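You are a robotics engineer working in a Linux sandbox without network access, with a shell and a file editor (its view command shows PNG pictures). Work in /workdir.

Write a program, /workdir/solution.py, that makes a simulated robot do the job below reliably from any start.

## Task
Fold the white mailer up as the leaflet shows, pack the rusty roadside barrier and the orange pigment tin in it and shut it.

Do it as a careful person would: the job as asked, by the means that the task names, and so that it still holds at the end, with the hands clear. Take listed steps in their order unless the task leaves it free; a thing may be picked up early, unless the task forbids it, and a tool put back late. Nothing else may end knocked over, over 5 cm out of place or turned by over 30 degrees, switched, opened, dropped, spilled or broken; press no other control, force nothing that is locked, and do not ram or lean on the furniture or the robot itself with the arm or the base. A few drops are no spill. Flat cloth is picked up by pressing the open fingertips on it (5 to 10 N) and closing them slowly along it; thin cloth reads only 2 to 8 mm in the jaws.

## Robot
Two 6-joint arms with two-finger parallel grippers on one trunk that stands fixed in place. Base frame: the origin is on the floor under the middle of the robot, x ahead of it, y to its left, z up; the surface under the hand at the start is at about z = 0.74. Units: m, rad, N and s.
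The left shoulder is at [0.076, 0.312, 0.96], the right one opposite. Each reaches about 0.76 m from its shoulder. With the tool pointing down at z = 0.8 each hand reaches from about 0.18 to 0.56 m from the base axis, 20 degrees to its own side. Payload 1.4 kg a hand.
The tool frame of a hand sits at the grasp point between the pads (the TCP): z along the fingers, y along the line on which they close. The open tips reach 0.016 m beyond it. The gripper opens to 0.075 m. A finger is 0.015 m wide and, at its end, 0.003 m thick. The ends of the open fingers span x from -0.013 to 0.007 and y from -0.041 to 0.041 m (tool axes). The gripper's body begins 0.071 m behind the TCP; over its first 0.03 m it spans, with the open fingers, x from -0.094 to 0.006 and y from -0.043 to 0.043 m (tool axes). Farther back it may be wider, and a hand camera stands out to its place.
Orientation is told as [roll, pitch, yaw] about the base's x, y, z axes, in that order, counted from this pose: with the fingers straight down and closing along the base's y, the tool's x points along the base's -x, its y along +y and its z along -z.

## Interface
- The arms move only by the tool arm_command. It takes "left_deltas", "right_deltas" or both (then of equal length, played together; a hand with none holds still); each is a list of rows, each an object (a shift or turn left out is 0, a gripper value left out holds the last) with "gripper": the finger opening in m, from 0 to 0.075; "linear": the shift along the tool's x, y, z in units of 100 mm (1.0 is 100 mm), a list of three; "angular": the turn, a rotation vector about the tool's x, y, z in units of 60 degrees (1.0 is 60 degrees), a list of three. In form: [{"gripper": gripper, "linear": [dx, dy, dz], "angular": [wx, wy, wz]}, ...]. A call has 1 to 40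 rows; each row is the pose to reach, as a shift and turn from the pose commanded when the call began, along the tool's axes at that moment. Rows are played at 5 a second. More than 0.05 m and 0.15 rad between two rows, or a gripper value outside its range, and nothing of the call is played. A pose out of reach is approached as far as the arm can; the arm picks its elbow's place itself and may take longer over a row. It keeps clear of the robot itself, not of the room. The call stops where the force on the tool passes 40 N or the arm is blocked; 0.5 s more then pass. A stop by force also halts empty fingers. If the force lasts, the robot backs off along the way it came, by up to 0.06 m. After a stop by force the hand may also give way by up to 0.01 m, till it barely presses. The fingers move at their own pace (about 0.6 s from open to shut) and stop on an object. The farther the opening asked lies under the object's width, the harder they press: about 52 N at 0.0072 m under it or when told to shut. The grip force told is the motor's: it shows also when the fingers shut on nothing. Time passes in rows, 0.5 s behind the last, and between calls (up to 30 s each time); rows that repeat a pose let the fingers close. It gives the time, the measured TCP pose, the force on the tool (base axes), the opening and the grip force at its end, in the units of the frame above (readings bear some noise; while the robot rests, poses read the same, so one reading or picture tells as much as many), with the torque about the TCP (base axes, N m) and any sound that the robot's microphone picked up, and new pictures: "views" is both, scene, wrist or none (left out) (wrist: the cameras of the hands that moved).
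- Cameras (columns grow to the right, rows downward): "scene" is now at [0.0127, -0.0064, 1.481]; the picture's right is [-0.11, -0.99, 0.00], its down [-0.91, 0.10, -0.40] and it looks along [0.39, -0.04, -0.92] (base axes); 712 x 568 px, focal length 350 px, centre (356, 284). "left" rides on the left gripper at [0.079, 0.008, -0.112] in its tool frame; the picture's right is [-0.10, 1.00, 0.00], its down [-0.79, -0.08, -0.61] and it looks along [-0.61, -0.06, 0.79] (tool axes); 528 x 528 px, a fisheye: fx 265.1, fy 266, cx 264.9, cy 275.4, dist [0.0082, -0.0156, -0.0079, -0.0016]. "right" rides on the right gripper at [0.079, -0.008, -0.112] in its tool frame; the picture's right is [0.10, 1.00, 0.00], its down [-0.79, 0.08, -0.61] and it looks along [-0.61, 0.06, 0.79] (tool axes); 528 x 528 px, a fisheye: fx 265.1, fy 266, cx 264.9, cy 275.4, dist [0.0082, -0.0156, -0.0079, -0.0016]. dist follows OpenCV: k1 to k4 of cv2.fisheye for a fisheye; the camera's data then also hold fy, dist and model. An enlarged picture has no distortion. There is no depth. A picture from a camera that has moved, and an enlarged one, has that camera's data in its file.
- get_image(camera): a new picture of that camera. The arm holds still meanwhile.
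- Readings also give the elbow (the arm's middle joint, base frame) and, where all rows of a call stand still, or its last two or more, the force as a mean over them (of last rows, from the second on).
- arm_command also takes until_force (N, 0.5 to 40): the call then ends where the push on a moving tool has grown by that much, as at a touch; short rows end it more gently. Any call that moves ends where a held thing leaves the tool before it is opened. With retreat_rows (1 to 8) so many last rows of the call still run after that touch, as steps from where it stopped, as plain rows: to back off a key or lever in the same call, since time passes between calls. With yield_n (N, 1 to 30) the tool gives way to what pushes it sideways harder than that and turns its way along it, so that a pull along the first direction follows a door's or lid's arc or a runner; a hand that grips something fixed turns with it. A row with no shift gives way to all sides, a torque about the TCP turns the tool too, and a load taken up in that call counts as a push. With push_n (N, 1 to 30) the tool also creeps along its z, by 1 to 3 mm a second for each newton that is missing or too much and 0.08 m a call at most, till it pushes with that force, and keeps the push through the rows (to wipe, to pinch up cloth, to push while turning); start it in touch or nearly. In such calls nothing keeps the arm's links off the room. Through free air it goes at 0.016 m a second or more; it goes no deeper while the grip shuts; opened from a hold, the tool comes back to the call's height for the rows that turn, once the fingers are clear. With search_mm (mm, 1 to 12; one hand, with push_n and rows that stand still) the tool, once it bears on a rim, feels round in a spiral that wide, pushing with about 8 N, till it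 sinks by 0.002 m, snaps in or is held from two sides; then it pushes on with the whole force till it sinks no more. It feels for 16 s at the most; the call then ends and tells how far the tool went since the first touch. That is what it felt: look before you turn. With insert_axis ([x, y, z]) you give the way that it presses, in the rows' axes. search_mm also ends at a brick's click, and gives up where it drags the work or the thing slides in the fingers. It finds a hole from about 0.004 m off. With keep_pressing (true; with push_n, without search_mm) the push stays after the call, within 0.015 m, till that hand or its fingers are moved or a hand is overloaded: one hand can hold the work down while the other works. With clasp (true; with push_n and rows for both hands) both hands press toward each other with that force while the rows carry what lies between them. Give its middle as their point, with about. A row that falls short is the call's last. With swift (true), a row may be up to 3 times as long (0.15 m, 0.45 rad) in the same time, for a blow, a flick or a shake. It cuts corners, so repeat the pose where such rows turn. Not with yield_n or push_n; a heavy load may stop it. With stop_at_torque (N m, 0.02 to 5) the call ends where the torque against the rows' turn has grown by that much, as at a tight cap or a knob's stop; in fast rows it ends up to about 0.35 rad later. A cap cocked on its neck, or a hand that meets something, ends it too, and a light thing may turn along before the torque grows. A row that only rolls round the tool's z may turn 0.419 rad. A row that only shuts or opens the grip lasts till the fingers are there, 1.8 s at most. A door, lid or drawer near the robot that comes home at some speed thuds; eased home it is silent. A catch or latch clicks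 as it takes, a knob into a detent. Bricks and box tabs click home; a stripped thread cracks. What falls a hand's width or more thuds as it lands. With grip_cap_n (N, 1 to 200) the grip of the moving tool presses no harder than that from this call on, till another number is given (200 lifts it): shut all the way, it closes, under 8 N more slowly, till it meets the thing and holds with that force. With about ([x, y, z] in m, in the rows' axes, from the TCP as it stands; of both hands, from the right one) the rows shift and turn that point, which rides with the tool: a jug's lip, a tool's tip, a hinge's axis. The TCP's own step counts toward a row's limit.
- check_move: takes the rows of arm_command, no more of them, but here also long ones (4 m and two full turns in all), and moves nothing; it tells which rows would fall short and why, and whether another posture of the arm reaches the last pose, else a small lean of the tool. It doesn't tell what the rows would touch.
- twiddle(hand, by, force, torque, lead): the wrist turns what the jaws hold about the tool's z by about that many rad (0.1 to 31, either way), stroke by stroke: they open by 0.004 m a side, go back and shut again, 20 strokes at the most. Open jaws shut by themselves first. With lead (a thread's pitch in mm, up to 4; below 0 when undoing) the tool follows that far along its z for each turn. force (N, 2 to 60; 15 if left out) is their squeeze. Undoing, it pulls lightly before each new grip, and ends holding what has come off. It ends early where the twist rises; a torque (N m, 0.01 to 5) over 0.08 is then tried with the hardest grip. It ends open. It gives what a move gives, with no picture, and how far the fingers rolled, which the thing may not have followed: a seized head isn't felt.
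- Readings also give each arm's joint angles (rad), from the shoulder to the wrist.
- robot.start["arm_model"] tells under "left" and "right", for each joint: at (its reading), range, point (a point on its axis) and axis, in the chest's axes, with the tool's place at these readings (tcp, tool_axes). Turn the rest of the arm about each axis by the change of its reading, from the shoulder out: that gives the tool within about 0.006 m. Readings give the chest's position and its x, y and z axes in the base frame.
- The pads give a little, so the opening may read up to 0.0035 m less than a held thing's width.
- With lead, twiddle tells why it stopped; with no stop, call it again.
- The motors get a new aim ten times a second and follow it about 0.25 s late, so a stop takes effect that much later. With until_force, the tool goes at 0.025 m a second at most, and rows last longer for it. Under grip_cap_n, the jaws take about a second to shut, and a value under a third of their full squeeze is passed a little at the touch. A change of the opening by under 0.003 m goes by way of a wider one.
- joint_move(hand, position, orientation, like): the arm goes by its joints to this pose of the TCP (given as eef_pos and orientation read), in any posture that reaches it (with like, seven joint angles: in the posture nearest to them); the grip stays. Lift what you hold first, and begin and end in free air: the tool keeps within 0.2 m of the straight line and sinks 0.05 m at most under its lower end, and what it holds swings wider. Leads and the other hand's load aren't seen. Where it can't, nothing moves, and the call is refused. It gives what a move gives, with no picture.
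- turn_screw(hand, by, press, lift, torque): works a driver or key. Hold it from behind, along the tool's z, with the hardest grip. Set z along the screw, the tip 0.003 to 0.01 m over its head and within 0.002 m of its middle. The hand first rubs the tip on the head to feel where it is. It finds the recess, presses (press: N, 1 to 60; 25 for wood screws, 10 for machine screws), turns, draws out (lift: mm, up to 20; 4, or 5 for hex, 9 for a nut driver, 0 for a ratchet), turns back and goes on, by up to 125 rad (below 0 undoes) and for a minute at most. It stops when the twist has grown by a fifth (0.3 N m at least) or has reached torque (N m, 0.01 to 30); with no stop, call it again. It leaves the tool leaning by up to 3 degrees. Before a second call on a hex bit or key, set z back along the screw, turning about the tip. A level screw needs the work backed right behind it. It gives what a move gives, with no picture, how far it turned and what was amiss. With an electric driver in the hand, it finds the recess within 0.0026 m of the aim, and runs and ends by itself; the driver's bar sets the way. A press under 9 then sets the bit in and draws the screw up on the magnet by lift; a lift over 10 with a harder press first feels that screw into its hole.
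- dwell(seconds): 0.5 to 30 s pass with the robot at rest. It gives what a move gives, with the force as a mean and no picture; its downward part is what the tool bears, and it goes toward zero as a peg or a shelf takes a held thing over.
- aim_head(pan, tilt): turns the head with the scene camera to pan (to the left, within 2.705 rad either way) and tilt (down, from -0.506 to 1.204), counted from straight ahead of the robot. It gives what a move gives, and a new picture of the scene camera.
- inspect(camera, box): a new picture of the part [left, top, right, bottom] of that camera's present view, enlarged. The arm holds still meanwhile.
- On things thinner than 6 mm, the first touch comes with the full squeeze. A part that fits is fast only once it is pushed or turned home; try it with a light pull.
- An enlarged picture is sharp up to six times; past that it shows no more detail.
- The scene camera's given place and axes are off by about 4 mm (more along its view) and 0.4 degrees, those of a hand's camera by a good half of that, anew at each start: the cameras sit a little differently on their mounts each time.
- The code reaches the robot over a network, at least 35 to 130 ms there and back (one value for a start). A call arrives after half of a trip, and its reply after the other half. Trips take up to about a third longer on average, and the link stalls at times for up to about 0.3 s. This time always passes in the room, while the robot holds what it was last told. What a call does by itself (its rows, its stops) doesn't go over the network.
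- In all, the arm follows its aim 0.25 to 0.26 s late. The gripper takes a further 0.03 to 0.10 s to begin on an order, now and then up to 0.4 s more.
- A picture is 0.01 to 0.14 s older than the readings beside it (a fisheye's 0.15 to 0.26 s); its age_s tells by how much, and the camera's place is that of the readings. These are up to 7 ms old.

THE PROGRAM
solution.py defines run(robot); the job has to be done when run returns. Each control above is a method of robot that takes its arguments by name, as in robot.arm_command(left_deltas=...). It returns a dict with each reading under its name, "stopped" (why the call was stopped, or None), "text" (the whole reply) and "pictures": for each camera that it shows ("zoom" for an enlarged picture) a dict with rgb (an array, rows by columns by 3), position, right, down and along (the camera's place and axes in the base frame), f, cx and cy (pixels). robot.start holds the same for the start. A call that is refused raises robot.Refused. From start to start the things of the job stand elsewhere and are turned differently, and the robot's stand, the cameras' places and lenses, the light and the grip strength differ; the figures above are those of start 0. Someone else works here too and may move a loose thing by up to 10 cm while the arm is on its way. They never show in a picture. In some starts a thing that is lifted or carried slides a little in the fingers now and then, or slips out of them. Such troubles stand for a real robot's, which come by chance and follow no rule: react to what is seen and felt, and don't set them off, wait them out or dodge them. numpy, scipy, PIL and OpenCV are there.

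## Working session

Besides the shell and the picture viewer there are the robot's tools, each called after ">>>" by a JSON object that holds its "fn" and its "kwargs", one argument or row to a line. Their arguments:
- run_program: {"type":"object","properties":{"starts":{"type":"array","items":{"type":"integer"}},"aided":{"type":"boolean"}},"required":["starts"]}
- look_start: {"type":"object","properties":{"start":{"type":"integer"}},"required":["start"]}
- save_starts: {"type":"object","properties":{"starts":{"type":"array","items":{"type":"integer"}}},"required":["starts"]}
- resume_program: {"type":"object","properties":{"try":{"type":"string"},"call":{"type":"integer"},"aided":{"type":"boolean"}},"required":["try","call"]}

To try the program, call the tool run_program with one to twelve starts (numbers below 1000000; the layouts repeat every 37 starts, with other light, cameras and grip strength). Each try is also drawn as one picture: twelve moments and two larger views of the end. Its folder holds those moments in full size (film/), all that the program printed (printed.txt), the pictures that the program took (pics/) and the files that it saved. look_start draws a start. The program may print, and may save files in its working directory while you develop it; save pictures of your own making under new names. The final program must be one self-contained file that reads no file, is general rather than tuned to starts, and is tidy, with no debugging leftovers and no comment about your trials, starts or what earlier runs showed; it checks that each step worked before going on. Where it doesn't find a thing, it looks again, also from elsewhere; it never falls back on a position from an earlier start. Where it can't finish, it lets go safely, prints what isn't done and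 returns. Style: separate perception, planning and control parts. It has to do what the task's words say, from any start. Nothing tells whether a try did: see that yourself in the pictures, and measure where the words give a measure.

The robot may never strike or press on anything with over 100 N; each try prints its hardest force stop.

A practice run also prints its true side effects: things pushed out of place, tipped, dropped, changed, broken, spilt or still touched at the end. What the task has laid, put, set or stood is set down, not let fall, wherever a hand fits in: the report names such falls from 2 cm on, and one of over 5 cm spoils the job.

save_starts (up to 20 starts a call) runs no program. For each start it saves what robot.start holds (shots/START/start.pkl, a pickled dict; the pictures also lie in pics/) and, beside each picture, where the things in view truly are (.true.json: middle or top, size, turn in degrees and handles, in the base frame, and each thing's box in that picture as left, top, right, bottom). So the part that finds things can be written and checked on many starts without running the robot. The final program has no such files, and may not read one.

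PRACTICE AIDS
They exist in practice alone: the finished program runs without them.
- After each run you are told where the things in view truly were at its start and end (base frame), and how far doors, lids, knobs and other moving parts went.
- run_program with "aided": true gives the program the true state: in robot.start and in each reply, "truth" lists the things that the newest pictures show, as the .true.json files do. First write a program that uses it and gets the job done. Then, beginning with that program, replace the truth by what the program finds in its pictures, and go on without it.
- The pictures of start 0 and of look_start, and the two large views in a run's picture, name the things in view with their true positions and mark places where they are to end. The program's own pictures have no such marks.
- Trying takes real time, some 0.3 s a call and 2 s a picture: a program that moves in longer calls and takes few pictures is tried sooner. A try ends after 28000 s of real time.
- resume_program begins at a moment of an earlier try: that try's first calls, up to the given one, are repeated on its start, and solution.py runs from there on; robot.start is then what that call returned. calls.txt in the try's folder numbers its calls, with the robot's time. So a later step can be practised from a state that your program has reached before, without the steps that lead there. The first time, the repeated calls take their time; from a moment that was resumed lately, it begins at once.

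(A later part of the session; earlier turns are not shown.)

```bash
cd /workdir && cat dev/strokes.py dev/moves.py
```

```text
TIP = (1, 0, 16)
FLIP = (-1, 1)
LENGTHS = {"front": 65.4, "inner": 64.6, "wing": 56.5, "flap": 60.5, "ear": 58.7, "lid": 150.0}


def between(states, step=12.0):
    """These states of the mailer with others between, no more than so many degrees or millimetres apart."""
    way = [states[0]]
    for a, b in zip(states[:-1], states[1:]):
        change = max(np.degrees(np.abs(b.angles - a.angles).sum() + np.linalg.norm(rotvec(b.R @ a.R.T))),
                     np.linalg.norm(b.origin - a.origin) / MM / 2)
        count = max(1, int(np.ceil(change / step)))
        way += [a.toward(b, (i + 1) / count) for i in range(count)]
    return way


def flat_on(mailer, name, pitch, flip, lean=0.0):
    """Tool axes with the pads flat on a panel folded farther by the lean, pointing at its crease but for the pitch."""
    along, out, inside = mailer.axes(name)
    c, s = column(cosd(lean)), column(sind(lean))
    out, inside = c * out + s * inside, c * inside - s * out
    return tool_frame(column(sind(pitch)) * along - column(cosd(pitch)) * out, column(np.sign(flip)) * inside)


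def drawn_back(step, distances, opening, mailer=None, touch=None):
    return [Step(step.p - step.R[..., 2] * d * MM, step.R, (0, 0, 0), opening, mailer or step.mailer,
                 step.touch if touch is None else touch) for d in distances]


def lowest_corner(R):
    return 1 + 5 * np.clip(-R[..., 2, 0] / 0.15, -1, 1)


def pinch_stroke(mailer, name, turn, along, pitch, flip, held=None, gap=2.5, press=26.0):
    """Pinches a panel that lies low between its edge and its crease, and tips it up about the inner fingertip."""
    parent, rest = PANELS[INDEX[name]].parent, mailer[name]
    flat = mailer.folded({name: 0})
    touch = ("table", "footing", name, parent, PANELS[INDEX[parent]].parent or parent)
    edge = LENGTHS[name.split()[-1]] * cosd(rest)
    gap = max(gap, (OPEN - edge) / 2 - 2)

    def step(lean, height, opening, state, push=0.0, share=1.0, speed=0.05):
        R = flat_on(mailer.folded({name: 90 + lean}), name, pitch, flip)
        inner = edge + gap - OPEN if opening == OPEN else edge - opening
        place = flat.on(name, along, inner + (1 - share) * opening / 2, height + 1.5)
        return Step(place, R, vector(lowest_corner(R), share * np.sign(flip) * opening / 2, 16), opening, state,
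                    touch, -push * UP, speed)
    tips = [step(lean, 0, held or OPEN - 2 * gap, mailer.folded({name: rest + lean}), press,
                 speed=0.003 if 0 < lean < 3 and rest < 5 else 0.03)
            for lean in (-2, *np.linspace(2, turn, 5))]
    after = mailer.folded({name: sprung_back(rest + turn)})
    return {"hover": [step(-3, 30 + 65 * sind(rest), OPEN, mailer), step(-3, 8, OPEN, mailer)],
            "land": [step(-3, 0, OPEN, mailer, speed=0.02), step(-3, -1, OPEN, mailer, press, 0.45, 0.03)],
            "tip": tips,
            "leave": [step(turn, 1, OPEN, after), step(turn / 2, 15, OPEN, after, speed=0.1),
                      step(-3, 30 + 65 * sind(after[name]), OPEN, after, speed=0.1)]}


def turning_force(state, crease, rest, place):
    """The push at this place that holds a crease at its angle."""
    _, out, inside = state.axes(crease)
    way = np.cross(np.cross(out, inside), np.mean(np.reshape(place, (-1, 3)), 0) - state.on(crease, 0, 0))
    return way / (way @ way) * crease_moment(crease, rest, state[crease])


def grip_stroke(rest, states, name, along, out, pitch, flip, press=0.0, touch=(), lever=None, bearing=None):
    """Takes a raised panel between the pads, leads it through these states and lets go in the last.

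    While a crease turns, the hand presses down with so many newtons, at the grip or at the bearing (X, Y).
    The lever is a crease that is turned by a push rather than by the pads' hold.
    """
    touch = (name, *touch)

    def step(state, force=0.0, aside=0.0):
        place = state.on(name, along, out, aside)
        push = turning_force(state, lever, rest[lever], place) if lever and force else 0
        return Step(place, flat_on(state, name, pitch, flip), TIP, 0, state, touch, push - force * UP,
                    moment=np.cross(state.at(*bearing) - place, -force * UP) if bearing else (0, 0, 0))
    span = LENGTHS[name.split()[-1]]
    corners = rest.on(name, np.array([-25, 25, 0]), np.array([span, span, 30]))
    astray = (corners - states[0].on(name, 0, 0)) @ states[0].axes(name)[2] / MM
    forces = [0.0] + [press * np.any(a.angles != b.angles) for a, b in zip(states[:-2], states[1:])] + [0.0]
    return {"reach": drawn_back(step(states[0], aside=(astray.min() + astray.max()) / 2), (55, 35, 15, 0),
                                min(np.ptp(astray) + 28, OPEN), rest),
            "lead": [step(state, force) for state, force in zip(states, forces)],
            "leave": drawn_back(step(states[-1]), (0, 25, 50), 32)}


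def flatten_stroke(mailer, name, along, out, pitch, flip, start=72, end=178):
    """Leads a wall upright in a grip, presses it on down with the outer fingertip and lets it come back."""
    rest, after = mailer[name], sprung_back(end)

    def step(angle, rested):
        state, slant = mailer.folded({name: angle}), angle - 88
        opening = 3 + (LENGTHS[name] + 8 - np.min(out)) * sind(slant)
        R = flat_on(mailer.folded({name: 88}), name, pitch * (1 - slant / 180), flip)
        place = state.on(name, along, out, -1.5)
        push = turning_force(state, name, rested, place)
        if rested == rest:
            push = push + state.axes(name)[2] * np.interp(angle, (88, 100, 140, 170), (0, 2.5, 3.5, 13))
        return Step(place, R, vector(1, -np.sign(flip) * opening / 2, 16), opening, state,
                    (name, "floor", "table"), push)
    up = grip_stroke(mailer, [mailer.folded({name: a}) for a in (start, 88)], name, along, out, pitch, flip)
    ease = [step(a, after) for a in np.linspace(end, after, 5)[1:]]
    return {"reach": up["reach"], "lead": up["lead"], "press": [step(a, rest) for a in np.linspace(88, end, 7)[1:]],
            "ease": ease, "leave": drawn_back(ease[-1], (0, 25, 55), 36)}


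def leaning(mailer, lean_x, lean_y, roll):
    """Tool axes with the hand leaning toward the mailer's X and Y, and the jaws turned from its X."""
    z = -mailer.way(np.tan(np.radians(lean_x)), np.tan(np.radians(lean_y)), 1.0)
    return tool_frame(z, mailer.way(cosd(roll), sind(roll)))


def pin_stroke(states, x, y, lean_x, lean_y, roll, press=20.0):
    """Presses the floor to the table with shut fingertips while the mailer goes through these states."""
    R = leaning(states[0], lean_x, lean_y, roll)
    flat = [name for name in ("floor", "back", "left wall", "right wall") if all(s[name] < 5 for s in states)]

    def step(state, height, push=0.0, speed=0.08):
        return Step(state.at(x, y, 3 + height), R, vector(lowest_corner(R), 0, 16), 0, state, ("table", *flat),
                    -push * UP, speed)
    return {"hover": drawn_back(step(states[0], 8), (60, 25, 0), 0),
            "land": [step(states[0], 0, 0, 0.02), step(states[0], -1, press, 0.03)],
            "stay": [step(state, -1, press) for state in states[1:]],
            "leave": drawn_back(step(states[-1], 5), (0, 25, 60), 0)}


def clamp_stroke(states, side, along, out, pitch, flip, press=8.0):
    """Holds the mailer to the table by a side that is rolled in, while it goes through these states."""
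    wall, mailer = side + " wall", states[0]
    R, place = flat_on(mailer, wall, pitch, flip), mailer.on(wall, along, out, 3.4)
    touch = [name for name in INDEX if name.startswith(side) and "wing" not in name]

    def step(state, force=0.0):
        return Step(place, R, TIP, 0, state, touch, -force * UP, moment=0.7 * np.cross(mailer.origin - place, -force * UP))
    return {"hover": drawn_back(step(mailer), (70, 45, 20, 0), 34), "land": [step(mailer), step(mailer, press)],
            "stay": [step(state, press) for state in states[1:]],
            "leave": [step(states[-1])] + drawn_back(step(states[-1]), (0, 30, 70), 34)}


def roll_stroke(mailer, side, along, pitch, tilt, seat=15.0, press=27.0):
    """Pushes a side wall up and its inner wall over with one fingertip, while the other comes to back the wall.

    Then the hand slides down till its body bears on the roll, whose tabs go home at a light squeeze.
    """
    wall, top, roll = (f"{side} {part}" for part in ("wall", "top", "inner"))
    touch = wall, top, roll, side + " front ear", side + " back ear"
    flip = 1 if side == "right" else -1
    low, rest = mailer[wall], mailer[roll]

    def step(raised, rolled, lean, opening, out=39, push=(0, 0)):
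        over = max(rolled - 140, 0) * 2.25
        state = mailer.folded({wall: raised, top: over, roll: rolled - over})
        return Step(state.on(roll, along, out, -1.5), flat_on(state, wall, pitch, flip, 90 - lean - raised),
                    vector(5, flip * opening / 2, 16), opening, state, touch,
                    push[0] * mailer.way(-flip, 0) - push[1] * UP, 0.05)
    home = mailer.folded({wall: 90, top: 90, roll: 90})

    def seated(height, force=0.0, opening=12):
        return Step(home.on(wall, seat - 63.5, 66.5 + height, 3.2), flat_on(home, wall, 46.5, flip), (3, 0, -71),
                    opening, home, (*touch, "floor", "table", *(name + "!" for name in (*touch, "front"))),
                    -force * UP, 0.03)
    return {"reach": drawn_back(step(low, rest, tilt, 20, 17), (45, 28, 12, 0), 20),
            "over": [step(low + 18, rest + 4, tilt, 20, 18, (1.5, 0)), step(low / 3 + 46, rest + 8, tilt, 34, 26, (1.5, 0)),
                     step(70, rest + 10, tilt / 2 + 23, 48, 33, (1.5, 0)), step(83, rest / 2 + 42, 45, 60, 38, (1.5, 0.5)),
                     step(88, 92, 34, 51, push=(2, 1.5)), step(88, 110, 16, 42, push=(2, 3)),
                     step(88, 128, 0, 35, push=(1.5, 3.5))],
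            "home": [step(89, total, 0, opening, push=(1.5, 4)) for total, opening in ((145, 27), (162, 19), (175, 13))],
            "seat": [seated(14, 3), seated(3, 4), seated(2, press / 2), seated(0, press)],
            "leave": [seated(height, opening=26) for height in (8, 40, 85)]}


class Move:
    """A stroke whose free values are yet to be chosen; build takes the mailer and those values."""

    def __init__(self, what, build, hands=HANDS, **ranges):
        self.what, self.build, self.hands, self.ranges = what, build, hands, ranges


class Plan:
    """A move with its hand and its values; called with the mailer, it gives the stroke."""

    def __init__(self, move, hand, cost, values):
        self.move, self.hand, self.cost, self.values = move, hand, cost, values

    def __call__(self, mailer, **more):
        return self.move.build(mailer, **self.values, **more)


def through(mailer, changes):
    """The mailer's states as these changes, of creases or of its pose, are made one after the other."""
    states = [mailer]
    for change in changes:
        states.append(states[-1].folded(change) if isinstance(change, dict) else states[-1].laid(*change))
    return between(states[1:], 15)


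SPOTS = {"front": (-80, 80), "inner": (-40, 40, 0, 60), "ear": (-4, 14, 5, 8)}
GRIPS = {"front": dict(along=(-75, 75, 0, 150), out=(22, 35), pitch=(-45, 45, 0, 40)),
         "inner": dict(along=(-45, 45, 0, 60), out=(25, 38), pitch=(-45, 45, 0, 40)),
         "ear": dict(along=(-12, 16), out=(18, 38), pitch=(-55, 125))}


def pinch_move(name, hands=HANDS):
    def build(mailer, along, **values):
        beside_notch = np.sign(along) * (24 + 0.7 * np.abs(along)) if name == "front" else along
        return pinch_stroke(mailer, name, 48, beside_notch, **values)
    return Move(f"the edge of the {name}", build, hands, along=SPOTS[name.split()[-1]], pitch=(-35, 35, 0, 12), flip=FLIP)


def bend_move(name, changes, press=3.0, hands=HANDS, touch=(), lever=None, **ranges):
    def build(mailer, **values):
        return grip_stroke(mailer, through(mailer, changes), name, press=press, touch=touch, lever=lever, **values)
    return Move("the " + name, build, hands, **{**GRIPS[name.split()[-1]], **ranges}, flip=FLIP)


def back_ear_move(side):
    ear = side + " back ear"
    return bend_move(ear, [{ear: 60}, {ear: 154}, {ear: 95}], out=(20, 32), pitch=(-55, 55, 0, 45))


def back_wall_move(side, angle):
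    ear = side + " back ear"
    return bend_move(ear, [{ear: 88}, {"back": angle}, {"back": sprung_back(angle) + 3}], 6.0, lever="back")


def front_ear_move(side):
    ear = side + " front ear"

    def build(mailer, **values):
        changes = [{ear: mailer[ear], "front": 88}, {ear: 160}, {ear: 90}, {"front": 90}]
        return grip_stroke(mailer, through(mailer, changes), ear, press=4.0, bearing=(0, -61.5), **values)
    return Move("the " + ear, build, along=(-8, 6), out=(28, 42), pitch=(55, 125, 90, 25), flip=FLIP)


def side_move(side):
    wall, inner = side + " wall", side + " inner"
    return bend_move(inner, [{inner: 55}, {wall: 25, inner: 65}, {wall: 60, inner: 58}, {wall: 84, inner: 44},
                             {wall: 44, inner: 46}], 1.0, [side], (side + " back ear", side + " front ear"), wall)


def flatten_move(hand):
    return Move("the front wall", lambda mailer, **values: flatten_stroke(mailer, "front", **values), [hand],
                along=(-70, 70, 0, 60), out=(44, 48), pitch=(-30, 30, 0, 15), flip=FLIP)


def roll_move(side):
    return Move(f"the {side} roll", lambda mailer, **values: roll_stroke(mailer, side, **values), [side],
                along=(-30, 20), pitch=(0, 50), tilt=(46, 60, 56, 6))


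def pin_move(hand, states=(), x=(-20, 62)):
    side = 1 if hand == "right" else -1
    return Move("the floor", lambda mailer, x, **values: pin_stroke([mailer, *states], side * x, **values), [hand],
                x=x, y=(-25, 50), lean_x=(-35, 35, 0, 20), lean_y=(-35, 35, 0, 20), roll=(-180, 180))


def side_pin_move(hand, states=()):
    return pin_move(hand, states, (110, 152))


def clamp_move(hand, states=()):
    return Move(f"the {hand} wall", lambda mailer, **values: clamp_stroke([mailer, *states], hand, **values), [hand],
                along=(-30, 25), out=(25, 42), pitch=(10, 60, 25, 25), flip=FLIP)


def prop_move(hand, states=()):
    """Holds the back wall upright, and the mailer to the table, by a back ear."""
    ear = hand + " back ear"

    def build(mailer, **values):
        upright = through(mailer, [{ear: 88}, {"back": 90}])
        stroke = grip_stroke(mailer, upright + upright[-1:], ear, press=6.0, lever="back", bearing=(0, 61.5), **values)
        stroke["lead"].pop()
        held = stroke["lead"][-1]
        stroke["stay"] = [Step(held.p, held.R, (0, 0, 0), 0, state, held.touch) for state in (held.mailer, *states)]
        return stroke
    return Move("the " + ear, build, [hand], along=(-5, 18), out=(25, 42), pitch=(20, 80, 60, 25), flip=FLIP)


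def slide_move(mailer, name, way):
    """Slides the mailer by a raised panel; the front wall is stood up on the way."""
    held = max(mailer[name], 62)
    changes = [{name: held}, {name: max(held, 90)}, *way[:-1:3], way[-1], {name: max(mailer[name], 54)}]
    return bend_move(name, changes, **({"pitch": (-55, 125)} if "ear" in name else {}))
```

```bash
cd /workdir
cat dev/core.py dev/ctrl.py dev/eyes.py
```

```text
import copy

import numpy as np
import cv2
from scipy.optimize import least_squares
from scipy.spatial.transform import Rotation

DOWN = np.diag([-1.0, 1.0, -1.0])
UP = np.array([0.0, 0.0, 1.0])
HANDS = ("left", "right")
MM = 0.001
TABLE = 0.74
OPEN = 75.0


def unit(v):
    v = np.asarray(v, float)
    return v / np.linalg.norm(v, axis=-1, keepdims=True)


def column(v):
    return np.asarray(v, float)[..., None]


def vector(*parts):
    return np.stack(np.broadcast_arrays(*parts), -1).astype(float)


def sind(degrees):
    return np.sin(np.radians(degrees))


def cosd(degrees):
    return np.cos(np.radians(degrees))


def turned(R, v):
    return np.einsum("...ij,...j->...i", R, v)


def rot(axis, angle):
    return cv2.Rodrigues(unit(axis) * float(angle))[0]


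def rotvec(R):
    return Rotation.from_matrix(R).as_rotvec()


def from_rpy(rpy):
    return Rotation.from_euler("xyz", rpy).as_matrix() @ DOWN


def to_rpy(R):
    return Rotation.from_matrix(R @ DOWN).as_euler("xyz")


def tool_frame(z, y):
    z = unit(z)
    y = unit(y - z * np.sum(y * z, -1, keepdims=True))
    return np.stack(np.broadcast_arrays(np.cross(y, z), y, z), -1)


class Kinematics:
    """One arm in closed form. Its angles are swing, shoulder, elbow, wrist pitch, wrist yaw and roll."""

    UPPER, FORE, FORE_BEND, WRIST = 0.264, np.hypot(0.245, 0.06), np.arctan2(0.06, 0.245), 0.074
    SHOULDER = np.array([0.02, 0.96])
    TCP = np.array([0.044, 0.0, 0.1663])
    LOW = np.radians([-145, -88, 2, -88, -88, -118])
    HIGH = np.radians([145, 118, 175, 88, 88, 118])
    STIFFNESS = np.array([80.0, 80.0, 80.0, 10.0, 10.0, 10.0])
    FLEX = np.array([0.0, 0.0, 0.0, 0.012, 0.012, 0.012])
    FRICTION = np.radians([0.08, 0.42, 0.33, 0.18, 0.2, 0.22])

    def __init__(self, hand):
        self.side = 1 if hand == "left" else -1
        self.base = np.array([0.06, 0.3 * self.side, 0.0])

    def from_reading(self, angles):
        swing, shoulder, _, elbow, pitch, yaw, roll = angles
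        return np.array([-self.side * swing, shoulder, elbow, pitch, self.side * (yaw - np.pi / 2), -self.side * roll])

    def forward(self, q):
        """The TCP, the tool's axes, and a point and the axis of each joint."""
        q = np.asarray(q, float)[..., None]
        swing, shoulder, elbow, pitch, yaw, roll = (q[..., i, :] for i in range(6))
        ahead = np.concatenate([np.cos(swing), np.sin(swing), 0 * swing], -1)
        across = np.cross(UP, ahead)

        def dipped(angle):
            return ahead * np.cos(angle) - UP * np.sin(angle)
        fore = shoulder + elbow - np.pi / 2
        link, back = dipped(fore + pitch), dipped(fore + pitch - np.pi / 2)
        points = [self.base + 0 * ahead, self.base + ahead * self.SHOULDER[0] + UP * self.SHOULDER[1]]
        points.append(points[-1] + self.UPPER * dipped(shoulder - np.pi / 2))
        points.append(points[-1] + self.FORE * dipped(fore - self.FORE_BEND))
        points += [points[-1] + self.WRIST * link] * 2
        z = link * np.cos(yaw) + across * np.sin(yaw)
        x = -back * np.cos(roll) - np.cross(z, back) * np.sin(roll)
        R = np.stack([x, np.cross(z, x), z], -1)
        axes = [UP + 0 * ahead, across, across, across, back, z]
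        return points[-1] + R @ self.TCP, R, np.stack(points, -2), np.stack(axes, -2)

    def inverse(self, p, R):
        """The angles for a pose, and how far (rad) they keep from the limits; below 0 it is out of reach."""
        wrist = p - R @ self.TCP - self.base
        swing = np.arctan2(wrist[..., 1], wrist[..., 0])
        ahead = np.stack([np.cos(swing), np.sin(swing), 0 * swing], -1)
        z = R[..., 2]
        yaw = np.arcsin(np.clip(np.sum(z * np.cross(UP, ahead), -1), -1, 1))
        dip = (np.arctan2(-z[..., 2], np.sum(z * ahead, -1)) + np.pi / 2) % (2 * np.pi) - np.pi / 2
        back = ahead * np.sin(dip)[..., None] + UP * np.cos(dip)[..., None]
        roll = np.arctan2(-np.sum(np.cross(z, back) * R[..., 0], -1), -np.sum(back * R[..., 0], -1))
        out = np.hypot(wrist[..., 0], wrist[..., 1]) - self.WRIST * np.cos(dip) - self.SHOULDER[0]
        rise = wrist[..., 2] + self.WRIST * np.sin(dip) - self.SHOULDER[1]
        span = np.hypot(out, rise)
        bend = np.arccos(np.clip((span ** 2 - self.UPPER ** 2 - self.FORE ** 2) / (2 * self.UPPER * self.FORE), -1, 1))
        shoulder = np.arctan2(out, rise) - np.arctan2(self.FORE * np.sin(bend), self.UPPER + self.FORE * np.cos(bend))
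        elbow = bend + self.FORE_BEND
        q = np.stack([swing, shoulder, elbow, dip - (shoulder + elbow - np.pi / 2), yaw, roll], -1)
        margin = np.minimum(q - self.LOW, self.HIGH - q).min(-1)
        return q, np.minimum(margin, (self.UPPER + self.FORE - 0.004 - span) * 6)

    def torques(self, q, point, force, moment=(0, 0, 0)):
        """What a force at a point of the tool (tool axes, from the TCP) and a moment do to each joint."""
        p, R, points, axes = self.forward(q)
        return np.cross(axes, (p + turned(R, point))[..., None, :] - points) @ force + axes @ moment

    def sag(self, q):
        return self.FLEX * self.torques(q, np.array([-0.044, 0.0, -0.096]), -8.8 * UP)


class Arm:
    """What is known of one arm: its errors, its last command and the true angles that this aims at."""

    def __init__(self, hand, reading):
        self.hand, self.kin = hand, Kinematics(hand)
        self.offsets = np.zeros(6)
        self.trim, self.drag, self.torque, self.shift = np.zeros(6), np.zeros(6), np.zeros(6), np.zeros(3)
        self.read(reading)
        self.aim, self.target, self.opening, self.adrift = self.pose, self.angles(), min(self.width, OPEN), True

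    def read(self, reading):
        self.pose = np.array(reading[self.hand + "_eef_pos"]), from_rpy(reading[self.hand + "_orientation"])
        self.measured = self.kin.inverse(*self.pose)[0]
        self.width = reading[self.hand + "_grip_width"] / MM
        self.force = np.array(reading[self.hand + "_force"])

    def reoffset(self, offsets):
        self.target, self.offsets = self.target + offsets - self.offsets, offsets

    def angles(self):
        return self.measured + self.offsets + self.kin.sag(self.measured) - self.kin.FLEX * self.torque

    def place(self, tip=(0, 0, 0)):
        p, R = self.kin.forward(self.angles())[:2]
        return p + self.shift + R @ tip * MM

    def lag(self):
        """How far the hand is from where it was to go."""
        return np.linalg.norm(self.kin.forward(self.target)[0] + self.shift - self.place())

    def command(self, q, torque):
        """The pose to ask for, so that the soft joints come to rest at q under this load."""
        self.drag = np.clip(self.drag + (q - self.target) / 0.002, -1, 1)
        self.target, self.torque = q, torque
        give = torque * (1 / self.kin.STIFFNESS + self.kin.FLEX) + self.kin.FRICTION * self.drag + self.trim
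        return self.kin.forward(q - self.offsets - self.kin.sag(q - self.offsets) + give)[:2]

    def goal(self, step):
        """The angles and the torques for a step; a push is eased where the wrist would lag too far behind its aim."""
        q = self.kin.inverse(step.p - self.shift, step.R)[0]
        torque = self.kin.torques(q, step.tip, step.push, step.moment)
        lag = np.linalg.norm(torque / self.kin.STIFFNESS @ self.kin.forward(q)[3])
        return q, torque / max(1.0, lag / 0.375), step.opening, step.speed


class Hands:
    """Plays steps on the arms."""

    def __init__(self, robot):
        self.robot, self.reply, self.clicks = robot, robot.start, 0
        self.arms = {hand: Arm(hand, robot.start) for hand in HANDS}

    def __getitem__(self, hand):
        return self.arms[hand]

    def play(self, rows, **options):
        """Rows are (position, axes, opening) for each hand. Tells whether all of them ran."""
        for first in range(0, len(next(iter(rows.values()))), 40):
            for hand, poses in rows.items():
                p0, R0 = self[hand].aim
                options[hand + "_deltas"] = [
                    {"gripper": float(opening * MM), "linear": (R0.T @ (p - p0) * 10).tolist(),
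                     "angular": (rotvec(R0.T @ R) * 3 / np.pi).tolist()} for p, R, opening in poses[first:first + 40]]
            self.reply = self.robot.arm_command(**options)
            self.clicks += self.reply["text"].count("click")
            for arm in self.arms.values():
                arm.read(self.reply)
            for hand, poses in rows.items():
                *self[hand].aim, self[hand].opening = poses[first:first + 40][-1]
            if self.reply["stopped"] or "out of reach" in self.reply["text"]:
                for hand in rows:
                    arm = self[hand]
                    arm.torque = np.zeros(6)
                    arm.aim, arm.target, arm.adrift = arm.pose, arm.angles(), True
                return False
        return True

    def run(self, goals, **options):
        """Goals are (angles, torques, opening, speed), as many for each hand."""
        rows = {hand: [] for hand in goals}
        for legs in zip(*goals.values()):
            count = 1
            for hand, (q, torque, _, speed) in zip(goals, legs):
                arm = self[hand]
                ends = np.array([arm.target + arm.torque / arm.kin.STIFFNESS, q + torque / arm.kin.STIFFNESS])
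                p, R = arm.kin.forward(np.linspace(*ends, 9))[:2]
                shift = 8 * np.linalg.norm(np.diff(p, axis=0), axis=1).max()
                turn = 8 * np.linalg.norm(rotvec(R[1:] @ R[:-1].transpose(0, 2, 1)), axis=1).max()
                count = max(count, int(np.ceil(max(shift / (0.2 * speed), turn / min(0.1, 2 * speed)))))
            for hand, (q, torque, opening, _) in zip(goals, legs):
                arm = self[hand]
                for qi, ti in zip(np.linspace(arm.target, q, count + 1)[1:],
                                  np.linspace(arm.torque, torque, count + 1)[1:]):
                    rows[hand].append((*arm.command(qi, ti), opening))
        return self.play(rows, **options)

    def follow(self, hand, steps, **options):
        return self.run({hand: [self[hand].goal(step) for step in steps]}, **options)

    def insist(self, hand, steps, **options):
        """Follows steps that may well be stopped on the way, each to its end."""
        for step in steps:
            any(self.follow(hand, [step], **options) for _ in range(3))

    def travel(self, hand, way, opening):
        """Goes through free air by these joint angles."""
        arm = self[hand]
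        arm.trim = np.zeros(6)
        done = self.run({hand: [(q, np.zeros(6), opening, 0.16) for q in way + way[-1:]]})
        if done and (arm.adrift or np.abs(arm.angles() - arm.target).max() > 0.03):
            arm.aim, arm.adrift = arm.kin.forward(arm.measured + arm.kin.FRICTION * arm.drag)[:2], False
            arm.target = arm.angles()
            done = self.run({hand: [(way[-1], np.zeros(6), opening, 0.16)]})
        return done

    def settle(self, hand, within=0.001):
        """Works off what the joints' friction leaves of the last move in free air."""
        arm = self[hand]
        for _ in range(3):
            miss = arm.target - arm.angles()
            if arm.lag() < within:
                break
            off = np.abs(miss) > 0.0012
            arm.trim = arm.trim + 0.8 * np.clip(miss, -0.02, 0.02) * off
            arm.drag = np.where(off, np.clip(arm.drag + 1.2 * np.sign(miss), -1, 1), arm.drag)
            self.play({hand: [(*arm.command(arm.target, arm.torque), arm.opening)]})

    def anchor(self, hand, step):
        """Takes a hand that has made contact to be where this step has it."""
        arm = self[hand]
        arm.shift = arm.shift + step.p + step.R @ step.tip - arm.place(step.tip / MM)

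    def squeeze(self, hand, opening, force=200):
        """Moves the fingers alone and gives the width that they come to."""
        self.play({hand: [(*self[hand].aim, opening)] * 2}, grip_cap_n=force)
        return self[hand].width


ON_TABLE = np.array([0.006, 0.006, 0.0, 0.0, 0.0, 0.04])
LOOSE = np.array([0.015, 0.015, 0.0, 0.0, 0.0, 0.08])
CUT_AT_START = np.zeros(len(PANELS))


def camera_pose(kin, q, errors, seat):
    """Where a hand camera is at these read angles; errors are the joints' offsets and the mount's shift and turn."""
    p, R = kin.forward(q + errors[:6] + kin.sag(q))[:2]
    R_seat = R @ cv2.Rodrigues(errors[9:12])[0]
    return p + R @ errors[6:9] + R_seat @ seat[0], R_seat @ seat[1]


class Eyes:
    """Takes pictures and places their cameras by what is known of their errors."""

    def __init__(self, robot, hands):
        self.robot, self.hands = robot, hands
        self.seats, self.errors, self.head, self.head_error = {}, {}, None, np.zeros(6)
        for hand in HANDS:
            view, (p, R) = View(robot.start["pictures"][hand]), hands[hand].pose
            self.seats[hand], self.errors[hand] = ((view.position - p) @ R, R.T @ view.R), np.zeros(12)

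    def mask_arms(self, view):
        mask = np.zeros(view.blocked.shape, np.uint8)
        for arm in self.hands.arms.values():
            balls = arm_balls(arm.kin, arm.angles(), arm.width)
            sight = balls - view.position
            shown = (unit(sight) @ view.R[:, 2] > 0.15) & (np.linalg.norm(sight, axis=1) > RADII + 0.045)
            centres = view.project(balls)
            sizes = view.focal[0] * (RADII + 0.002) / np.maximum(sight @ view.R[:, 2], 0.02)
            if view.dist is not None:
                sizes = view.focal[0] * (RADII + 0.002) / np.linalg.norm(sight, axis=1)
            for centre, size in zip(centres[shown], sizes[shown]):
                cv2.circle(mask, np.round(centre).astype(int).tolist(), int(size), 1, -1)
        dark = cv2.blur(view.rgb.max(2), (5, 5)) < 0.28 * np.percentile(view.rgb.max(2), 90)
        view.blocked = cv2.dilate(mask | dark, np.ones((3, 3))) > 0
        return view

    def raw(self, hand):
        """A picture of a hand's camera as given, and the arm's read angles that go with it."""
        view = View(self.robot.get_image(camera=hand)["pictures"][hand])
        R = view.R @ self.seats[hand][1].T
        return view, self.hands[hand].kin.inverse(view.position - R @ self.seats[hand][0], R)[0]

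    def placed(self, hand, view, q):
        arm = self.hands[hand]
        view.position, view.R = camera_pose(arm.kin, q - arm.kin.FLEX * arm.torque, self.errors[hand], self.seats[hand])
        view.hub = view.position - view.R @ self.seats[hand][1].T @ self.seats[hand][0]
        view.spread = np.array([0.0015, 0.0015, 0.0015, 0.006, 0.006, 0.006])
        return self.mask_arms(view)

    def wrist(self, hand):
        return self.placed(hand, *self.raw(hand))

    def corrected(self, picture):
        view = View(picture)
        view.nudge(self.head_error)
        view.spread = np.array([0.0015, 0.0015, 0.0015, 0.0015, 0.0015, 0.002])
        return self.mask_arms(view)

    def scene(self, pan=None, tilt=None):
        reply = self.robot.get_image(camera="scene") if pan is None else self.robot.aim_head(pan=pan, tilt=tilt)
        self.head = self.corrected(reply["pictures"]["scene"])
        return self.head

    def close_up(self, points, margin=15):
        """The part of the scene camera's view round these points, enlarged."""
        pixels = self.head.project(points)
        size = np.array(self.head.rgb.shape[1::-1])
        half = min(((np.ptp(pixels, axis=0) + 2 * margin) / size).max(), 1.0) * size / 2
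        centre = np.clip((pixels.min(0) + pixels.max(0)) / 2, half, size - half)
        box = np.round(np.r_[centre - half, centre + half]).astype(int).tolist()
        return self.corrected(self.robot.inspect(camera="scene", box=box)["pictures"]["zoom"])

    def learn_mount(self, hand, view, q):
        arm = self.hands[hand]
        error = mount_error(view, *arm.kin.forward(q)[:2], arm.width * MM)
        if error is not None:
            self.errors[hand][6:9] = error
        return error

    def sight(self, hand, view, q, mailer):
        """Where a hand camera is in the mailer's axes, or None if it doesn't show the mailer well."""
        self.placed(hand, view, q).spread = np.array([0.01, 0.01, 0.01, 0.06, 0.06, 0.06])
        _, agreed, expected = fit_mailer(mailer, [view], np.zeros(6), CUT_AT_START, reaches=(36, 30, 20, 12, 8, 5, 3, 3))
        if agreed.sum() < max(90, 0.6 * expected.sum()):
            return None
        return hand, q, (view.position - mailer.origin) @ mailer.R, mailer.R.T @ view.R

    def calibrate(self, sights, mailer, mounts):
        """Finds the joints' offsets, the mounts' errors and the mailer's place that explain these sights."""
        spread = np.r_[[0.015] * 3, [0.08] * 3, 0.0006, 0.0006, 0.002, [0.005] * 3]
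        prior = np.r_[np.concatenate([np.r_[np.zeros(6), mounts[hand], np.zeros(3)] for hand in HANDS]), 0, 0, 0]

        def moved(x):
            return mailer.laid(*(mailer.origin[:2] + x[24:26]), mailer.yaw + np.degrees(x[26]))

        def misses(x):
            blank, rows = moved(x), [(x - prior) / np.r_[spread, spread, 0.01, 0.01, 0.04]]
            for hand, q, position, R in sights:
                seat, errors = self.seats[hand], x[12 * HANDS.index(hand):][:12]
                p_model, R_model = camera_pose(self.hands[hand].kin, q, errors, seat)
                to_tcp = -seat[1].T @ seat[0]
                rows.append((p_model + R_model @ to_tcp - blank.origin - blank.R @ (position + R @ to_tcp)) / 0.0012)
                rows.append(rotvec(R_model @ (blank.R @ R).T) / 0.006)
            return np.concatenate(rows)
        x = least_squares(misses, prior, loss="soft_l1", x_scale=0.01).x
        for i, hand in enumerate(HANDS):
            self.errors[hand] = x[12 * i:12 * i + 12]
            self.hands[hand].reoffset(self.errors[hand][:6])
        return moved(x)

    def calibrate_head(self, mailer):
        view = self.close_up(rim_of(mailer))
        position, R = view.position, view.R
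        view.spread = np.array([0.004, 0.004, 0.006, 0.007, 0.007, 0.007])
        _, agreed, expected = fit_mailer(mailer, [view], np.zeros(6), CUT_AT_START)
        if agreed.sum() > 0.5 * expected.sum():
            turn = view.R @ R.T @ cv2.Rodrigues(self.head_error[3:])[0]
            self.head_error = np.r_[self.head_error[:3] + view.position - position, rotvec(turn)]

    def track(self, mailer, views, unsure, pose_spread=ON_TABLE):
        """The mailer as these views show it, and the share of its edges that agree.

        unsure gives for some creases the angles between which they are searched.
        """
        loose = CARRIED_BY[:, [INDEX[name] for name in unsure]].any(1)
        angle_spread = np.where(mailer.angles != 0, 0.06, 0.01)
        cameras = [(v.position, v.R, v.hub) for v in views]
        mailer = fit_mailer(mailer, views, pose_spread, angle_spread / 2, ~loose)[0]
        for name, (low, high) in unsure.items():
            tried = np.arange(low, high + 1, 1.5)
            scores = [agreement(mailer.folded({name: a}), views, CARRIED_BY[:, INDEX[name]])
                      - abs(a - mailer[name]) / 15 for a in tried]
            mailer = mailer.folded({name: tried[np.argmax(scores)]})
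            angle_spread[INDEX[name]] = 0.06
        for view, camera in zip(views, cameras):
            view.position, view.R, view.hub = camera
        return fit_mailer(mailer, views, pose_spread, angle_spread, reaches=(10, 8, 5, 3, 3))
```

```bash
cd /workdir && cat dev/work.py dev/skills.py dev/job.py
```

```text
class Stuck(Exception):
    """A step can't be done."""


class Astray(Exception):
    """Things aren't as a stroke took them to be."""


def other(hand):
    return HANDS[1 - HANDS.index(hand)]


class Workplace:
    """What the robot knows of the table, and its ways to look and to get about."""

    def __init__(self, robot):
        self.hands, self.room = Hands(robot), Room()
        self.eyes, self.planner = Eyes(robot, self.hands), Planner(self.room)
        self.mailer = self.wood = self.holding = None
        self.unsure = {}

    def obstacle(self, hand):
        """The other arm as it stands."""
        arm = self.hands[other(hand)]
        return arm_balls(arm.kin, arm.angles(), arm.width), RADII

    def go(self, hand, q, opening):
        arm = self.hands[hand]
        way = self.planner.route(hand, arm.target, q, max(opening, arm.width), self.mailer, self.obstacle(hand))
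        if way is None or not self.hands.travel(hand, way, opening):
            raise Stuck(f"the {hand} hand finds no free way")

    def go_to(self, hand, step):
        self.hands[hand].shift = np.zeros(3)
        self.go(hand, self.hands[hand].goal(step)[0], step.opening)

    def park(self, hand):
        kin = self.hands[hand].kin
        q = kin.inverse(np.array([0.17, 0.55 * kin.side, 1.0]), rot(UP, 0.9 * kin.side) @ DOWN)[0]
        if np.abs(q - self.hands[hand].target).max() > 0.2:
            self.go(hand, q, OPEN)

    def survey(self):
        """Finds the table, the blank, the leaflet and the goods with the arms out of the way."""
        for hand in HANDS:
            self.park(hand)
        for pan, tilt in ((0.0, 1.15), (0.3, 1.1), (-0.3, 1.1)):
            view = self.eyes.scene(pan, tilt)
            top = Overhead(view, (0.1, -0.6), (0.95, 0.75), 0.005)
            self.wood = wood_colour(top)
            found = [] if self.wood is None else find_mailer(view, self.wood, Mailer([0.4, 0.15, TABLE], np.eye(3)))
            if found:
                self.mailer = found[0]
                break
        else:
            raise Stuck("the flat mailer isn't to be seen")
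        room = self.room
        table = room.near, room.far, room.right, room.left = find_table(top, self.wood)
        room.far = max(room.far, room.near + 0.55)
        leaflet = find_leaflet(top, self.wood, table, covered_by(self.mailer, view, top, 0.02))
        room.blocks["next table"] = Block((0.6, room.right - 0.33, TABLE), (0.8, 0.6, 0.18))
        room.blocks["leaflet"] = leaflet or leaflet_at(room.near + 0.33, room.right + 0.48, 0.0, 0.5)
        room.blocks.update(find_goods(view, self.wood, table, self.mailer))

    def calibrate(self):
        """Learns the errors of both arms and all cameras from the outline of the flat blank."""
        sights, mounts = [], {}
        for hand in HANDS:
            measured = []
            for q in self.planner.lookouts(hand, self.mailer, 6):
                self.go(hand, q, OPEN)
                view, read = self.eyes.raw(hand)
                measured += [e for e in [self.eyes.learn_mount(hand, view, read)] if e is not None]
                mounts[hand] = np.median(measured, 0) if measured else np.zeros(3)
                sight = self.eyes.sight(hand, view, read, self.mailer)
                if sight is not None:
                    sights.append(sight)
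                    self.mailer = self.eyes.calibrate(sights, self.mailer, {h: mounts.get(h, np.zeros(3)) for h in HANDS})
            self.park(hand)
        self.eyes.calibrate_head(self.mailer)
        return sights

    def look(self, hand=None, unsure=None):
        """Brings the mailer's state up to date, and the place of the hand that looks.

        unsure gives the angles between which some creases may be.
        """
        views = [self.eyes.wrist(hand)] if hand else []
        hub = views[0].hub if hand else None
        views.append(self.eyes.close_up(rim_of(self.mailer)))
        self.unsure.update(unsure or {})
        mailer, agreed, expected = self.eyes.track(self.mailer, views, self.unsure)
        if agreed.sum() < 0.45 * expected.sum():
            raise Astray
        self.mailer, self.unsure = mailer, {}
        if hand:
            self.hands[hand].shift = views[0].hub - hub
        return views, agreed, expected

    def withdraw(self, hand):
        """Opens a hand a little and draws it back and up."""
        arm = self.hands[hand]
        p, R = arm.kin.forward(arm.angles())[:2]
        if self.room.gaps(arm_balls(arm.kin, arm.angles(), arm.width), self.mailer).min() < 3:
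            way = [Step(p + shift, R, (0, 0, 0), min(arm.width + 14, OPEN), None)
                   for shift in (0 * UP, -0.03 * R[:, 2], -0.05 * R[:, 2] + 0.05 * UP)]
            arm.shift = np.zeros(3)
            self.hands.follow(hand, [step for step in way if arm.kin.inverse(step.p, R)[1] > 0] or way[:1])

    def find_again(self):
        """Takes the hands away and looks for the mailer all over the table."""
        self.holding = None
        for hand in HANDS:
            self.withdraw(hand)
        for hand in sorted(HANDS, key=lambda hand: -self.hands[hand].place()[2]):
            self.park(hand)
        for pan, tilt in ((0.0, 1.15), (0.3, 1.1), (-0.3, 1.1), (0.0, 1.15)):
            view, best = self.eyes.scene(pan, tilt), (0.55, None)
            unsure = {**{name: (self.mailer[name] - 20, self.mailer[name] + 20) for name in INDEX
                         if self.mailer[name] > 10 and name != "floor"}, **self.unsure}
            for guess in find_mailer(view, self.wood, self.mailer, 3):
                mailer, agreed, expected = self.eyes.track(guess, [self.eyes.close_up(rim_of(guess))], unsure, LOOSE)
                best = max(best, (agreed.sum() / max(expected.sum(), 50), mailer), key=lambda pair: pair[0])
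                if best[0] > 0.75:
                    break
            if best[1] is not None:
                self.mailer, self.unsure = best[1], {}
                return
        raise Stuck("the mailer isn't to be seen")

    def plan(self, *moves, mailer=None, beside=None, rounds=5):
        """The best plan for any of these moves; from a cost of 100 on it can't be done."""
        mailer, best = mailer or self.mailer, None
        for move in moves:
            for hand in move.hands:
                if (self.holding and self.holding[0] == hand) or (best and best.cost < 2):
                    continue
                others = self.obstacle(hand) if self.holding else beside
                cost, values = self.planner.choose(hand, lambda **v: move.build(mailer, **v), move.ranges, others, rounds)
                if best is None or cost < best.cost:
                    best = Plan(move, hand, cost, values)
        return best

    def approach(self, plan):
        """Goes to where a stroke begins and gives the stroke as it fits what the hand sees from there."""
        if plan.cost >= 100:
            raise Stuck(f"no hand can get at {plan.move.what}")
        if not self.holding:
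            self.park(other(plan.hand))
        self.go_to(plan.hand, steps_of(plan(self.mailer))[0])
        planned = self.mailer
        self.look(plan.hand)
        if np.linalg.norm(self.mailer.at(0, -100) - planned.at(0, -100)) > 0.02:
            raise Astray
        return plan(self.mailer)


class Skills(Workplace):
    """The strokes as the hands play them."""

    def pinch(self, plan, name):
        hand, stroke, rest = plan.hand, self.approach(plan), self.mailer[name]
        self.hands.follow(hand, stroke["hover"])
        self.hands.settle(hand)
        self.hands.follow(hand, stroke["land"])
        stroke = plan(self.mailer, held=self.hands.squeeze(hand, 40, 12))
        tell(self, hand, "shut")
        self.hands.anchor(hand, stroke["tip"][0])
        for step in stroke["tip"]:
            step.opening = 40
        self.hands.follow(hand, stroke["tip"])
        tell(self, hand, "tipped")
        self.hands.follow(hand, stroke["leave"], grip_cap_n=200)
        self.mailer = stroke["leave"][-1].mailer
        self.look(hand, {name: (rest - 3, self.mailer[name] + 30)})

    def take(self, plan):
        """Grips a panel and leads it; gives the stroke, or None where the fingers shut on nothing."""
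        hand, stroke = plan.hand, self.approach(plan)
        self.hands.follow(hand, stroke["reach"] + stroke["lead"][:1])
        width = self.hands.squeeze(hand, 0)
        tell(self, hand, "gripped")
        if not 1 < width < 4.5:
            raise Astray
        for steps in ([stroke["lead"][i:i + 3] for i in range(1, len(stroke["lead"]), 3)] if EACH else [stroke["lead"][1:]]):
            self.hands.follow(hand, steps)
            tell(self, hand, "led")
        return stroke

    def bend(self, plan, *names):
        """Leads a panel in a grip, lets go and looks at these creases."""
        before, stroke = self.mailer, self.take(plan)
        self.hands.follow(plan.hand, stroke["leave"])
        self.mailer = stroke["leave"][-1].mailer
        self.look(plan.hand, {name: (min(before[name], self.mailer[name] - 25), self.mailer[name] + 15) for name in names})

    def plan_hold(self, hold_move, *moves, mailer=None):
        """Plans the other hand's hold so that it leaves room for these moves; gives the whole cost too."""
        tried, beside = [], None
        while len(tried) < 4 and all(cost > 12 for cost, _ in tried):
            state, steps, cost = mailer or self.mailer, [], 0.0
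            for move in moves:
                plan = self.plan(move, mailer=state, beside=beside)
                steps, cost = steps + steps_of(plan(state)), cost + plan.cost
                state = steps[-1].mailer
            hold = self.plan(hold_move(other(plan.hand), [step.mailer for step in steps[4:-3:3]]),
                             beside=self.planner.swept(plan.hand, steps))
            beside = self.planner.swept(hold.hand, hold(self.mailer)["stay"][:1])
            tried.append((cost + hold.cost, hold))
        return min(tried, key=lambda pair: pair[0])

    def pin(self, hold):
        stroke = self.approach(hold)
        self.hands.follow(hold.hand, stroke["hover"] + stroke["land"])
        tell(self, hold.hand, "pinned")
        self.holding = hold.hand, stroke["leave"]

    def prop(self, hold):
        stroke = self.take(hold)
        self.holding, self.mailer = (hold.hand, stroke["leave"]), stroke["lead"][-1].mailer

    def let_go(self):
        if self.holding:
            self.hands.follow(*self.holding)
        self.holding = None

    def flatten(self, plan):
        hand, stroke = plan.hand, self.approach(plan)
        self.hands.follow(hand, stroke["reach"] + stroke["lead"][:1])
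        self.hands.squeeze(hand, 0)
        self.hands.follow(hand, stroke["lead"][1:])
        tell(self, hand, "upright")
        for steps in ([[s] for s in stroke["press"]] if EACH else [stroke["press"]]):
            self.hands.follow(hand, steps)
            tell(self, hand, "pressed")
        for steps in stroke["ease"][:2], stroke["ease"][2:]:
            self.hands.follow(hand, steps)
        self.hands.follow(hand, stroke["leave"])
        self.mailer = stroke["leave"][-1].mailer

    def seat(self, hand, stroke):
        """Works a roll's tabs into their slots; tells whether they clicked."""
        clicks = self.hands.clicks
        self.hands.insist(hand, stroke["home"] + stroke["seat"][:-1])
        tell(self, hand, "seated")
        for _ in range(5):
            if self.hands[hand].lag() > 0.025:
                break
            last = self.hands.clicks > clicks
            self.hands.insist(hand, stroke["seat"][-1:])
            self.hands.squeeze(hand, 5, 25)
            self.hands.squeeze(hand, 13, 25)
            tell(self, hand, "squeezed")
            if last:
                break
        return self.hands.clicks > clicks

    def roll(self, plan, side):
        """Rolls a side in and sees whether it stays."""
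        hand, stroke = plan.hand, self.approach(plan)
        wall, top, inner = (f"{side} {part}" for part in ("wall", "top", "inner"))
        self.hands.follow(hand, stroke["reach"])
        for part in ([[s] for s in stroke["over"]] if EACH else [stroke["over"]]):
            self.hands.follow(hand, part, grip_cap_n=25)
            tell(self, hand, "rolled")
        if self.hands[hand].lag() < 0.02 and self.seat(hand, stroke):
            self.hands.insist(hand, stroke["leave"], grip_cap_n=200)
            self.mailer = stroke["leave"][-1].mailer.folded({"back": 90, side + " front ear": 90, side + " back ear": 90})
            self.look(hand)
        else:
            self.mailer = stroke["leave"][-1].mailer
            self.withdraw(hand)
            self.mailer = self.mailer.folded({wall: 48, top: 20, inner: 72})
            self.look(hand, {wall: (0, 92), inner: (35, 115), top: (0, 92)})


HANDLES = ("front", "left inner", "right inner", "left back ear", "right back ear")
GRIPPABLE = 27


class Job(Skills):
    def achieve(self, what, done, act, tries=4):
        """Acts till the pictures show it done."""
        for _ in range(tries):
            if done():
                return
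            try:
                act()
            except Astray:
                self.find_again()
        if not done():
            raise Stuck(what)

    def home(self):
        """Where the mailer is best worked on: beside the leaflet while it is flat, then between the hands."""
        x = max(0.38, self.room.near + 0.075)
        return np.array([x, 0.08, -90] if self.mailer["back"] > 38 else [x - 0.02, self.room.left - 0.27, -88])

    def handles(self):
        m = self.mailer
        return [name for name in HANDLES if m[name] > GRIPPABLE and m[name.split()[0] + " wall" if "inner" in name else "floor"] < 10]

    def slide_to(self, goal):
        def there():
            m = self.mailer
            return np.linalg.norm(m.origin[:2] - goal[:2]) < 0.012 and abs((m.yaw - goal[2] + 180) % 360 - 180) < 4

        def slide():
            way = self.planner.slide_way(self.mailer, goal)
            if way is None:
                raise Stuck("the mailer has no free way to where the hands reach it")
            for count in (24, 17, 11, 6):
                plan = self.plan(*(slide_move(self.mailer, name, way[:count]) for name in self.handles()))
                if plan.cost < 40:
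                    break
            self.bend(plan, *self.handles())
        self.achieve("the mailer can't be slid to where the hands reach it", there, slide, 6)

    def reach(self, *moves, good=15):
        """A plan for one of these moves; where the mailer lies badly for them, it is slid elsewhere first."""
        plan = self.plan(*moves)
        for _ in range(2):
            if plan.cost < good or not self.handles():
                break
            best = plan.cost - 5, None
            for pose in self.planner.places(self.mailer, self.home()):
                cost = self.plan(*moves, mailer=self.mailer.laid(*pose), rounds=3).cost
                best = min(best, (cost, pose), key=lambda pair: pair[0])
                if cost < good / 3:
                    break
            if best[1] is None or best[0] >= 100:
                break
            self.slide_to(best[1])
            plan = self.plan(*moves)
        return plan

    def lift_edge(self, name):
        """Pinches a flat panel up till it rests high enough to be gripped."""
        self.achieve(f"the {name} doesn't come up", lambda: self.mailer[name] > GRIPPABLE,
                     lambda: self.pinch(self.reach(pinch_move(name)), name), 7)

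    def lift_edges(self, names):
        """Those that the hands get at best come first."""
        while any(self.mailer[name] <= GRIPPABLE for name in names):
            self.lift_edge(min((name for name in names if self.mailer[name] <= GRIPPABLE),
                               key=lambda name: self.plan(pinch_move(name), rounds=3).cost))

    def fold_ear(self, ear, move):
        self.achieve(f"the {ear} doesn't stay in", lambda: self.mailer[ear] > 70,
                     lambda: self.bend(self.reach(move), ear, ear.split()[1]))

    def raise_back(self):
        """Lifts the back wall by an ear till it rests half way up."""
        def lift():
            angle = 66 if self.mailer["back"] < 15 else 95
            plan = self.reach(*(back_wall_move(side, angle) for side in HANDS), good=25)
            self.bend(plan, "back", "left back ear", "right back ear")
        self.achieve("the back wall doesn't come up", lambda: self.mailer["back"] > 35, lift, 5)

    def stand_front(self):
        """Folds the front wall down over the floor, from where it springs back upright."""
        enough = iter((85, 84, 82, 78, 75))

        def flatten():
            _, hold = min((self.plan_hold(side_pin_move, flatten_move(hand)) for hand in HANDS), key=lambda pair: pair[0])
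            self.pin(hold)
            plan = self.plan(flatten_move(other(hold.hand)))
            self.flatten(plan)
            self.let_go()
            self.look(plan.hand, {"front": (55, 105), "left front ear": (-55, 5), "right front ear": (-55, 5)})
        self.achieve("the front wall doesn't stay up", lambda: self.mailer["front"] > next(enough), flatten)

    def latched(self, side):
        return self.mailer[side + " wall"] > 80 and self.mailer[side + " top"] > 70

    def lift_side(self, side):
        wall, inner = side + " wall", side + " inner"

        def lift():
            if self.latched(other(side)) and not self.holding:
                self.pin(self.plan_hold(clamp_move, side_move(side), roll_move(side))[1])
            elif not self.holding:
                self.pin(self.plan_hold(pin_move, side_move(side))[1])
            self.bend(self.plan(side_move(side)), wall, inner)
        self.achieve(f"the {wall} doesn't come up", lambda: self.mailer[wall] > 22, lift)

    def roll_in(self, side):
        """The other hand holds the mailer down, and the back wall upright while no side does."""
        wall = side + " wall"

        def roll():
            if self.mailer[wall] < 15:
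                self.lift_side(side)
                if not self.latched(other(side)):
                    self.let_go()
            if self.latched(other(side)) and not self.holding:
                self.pin(self.plan_hold(clamp_move, roll_move(side))[1])
            elif not self.holding:
                self.prop(self.plan_hold(prop_move, roll_move(side), mailer=self.mailer.folded({"back": 89}))[1])
            self.roll(self.plan(roll_move(side)), side)
        self.achieve(f"the {wall} doesn't lock", lambda: self.latched(side), roll, 4)
        self.let_go()
```

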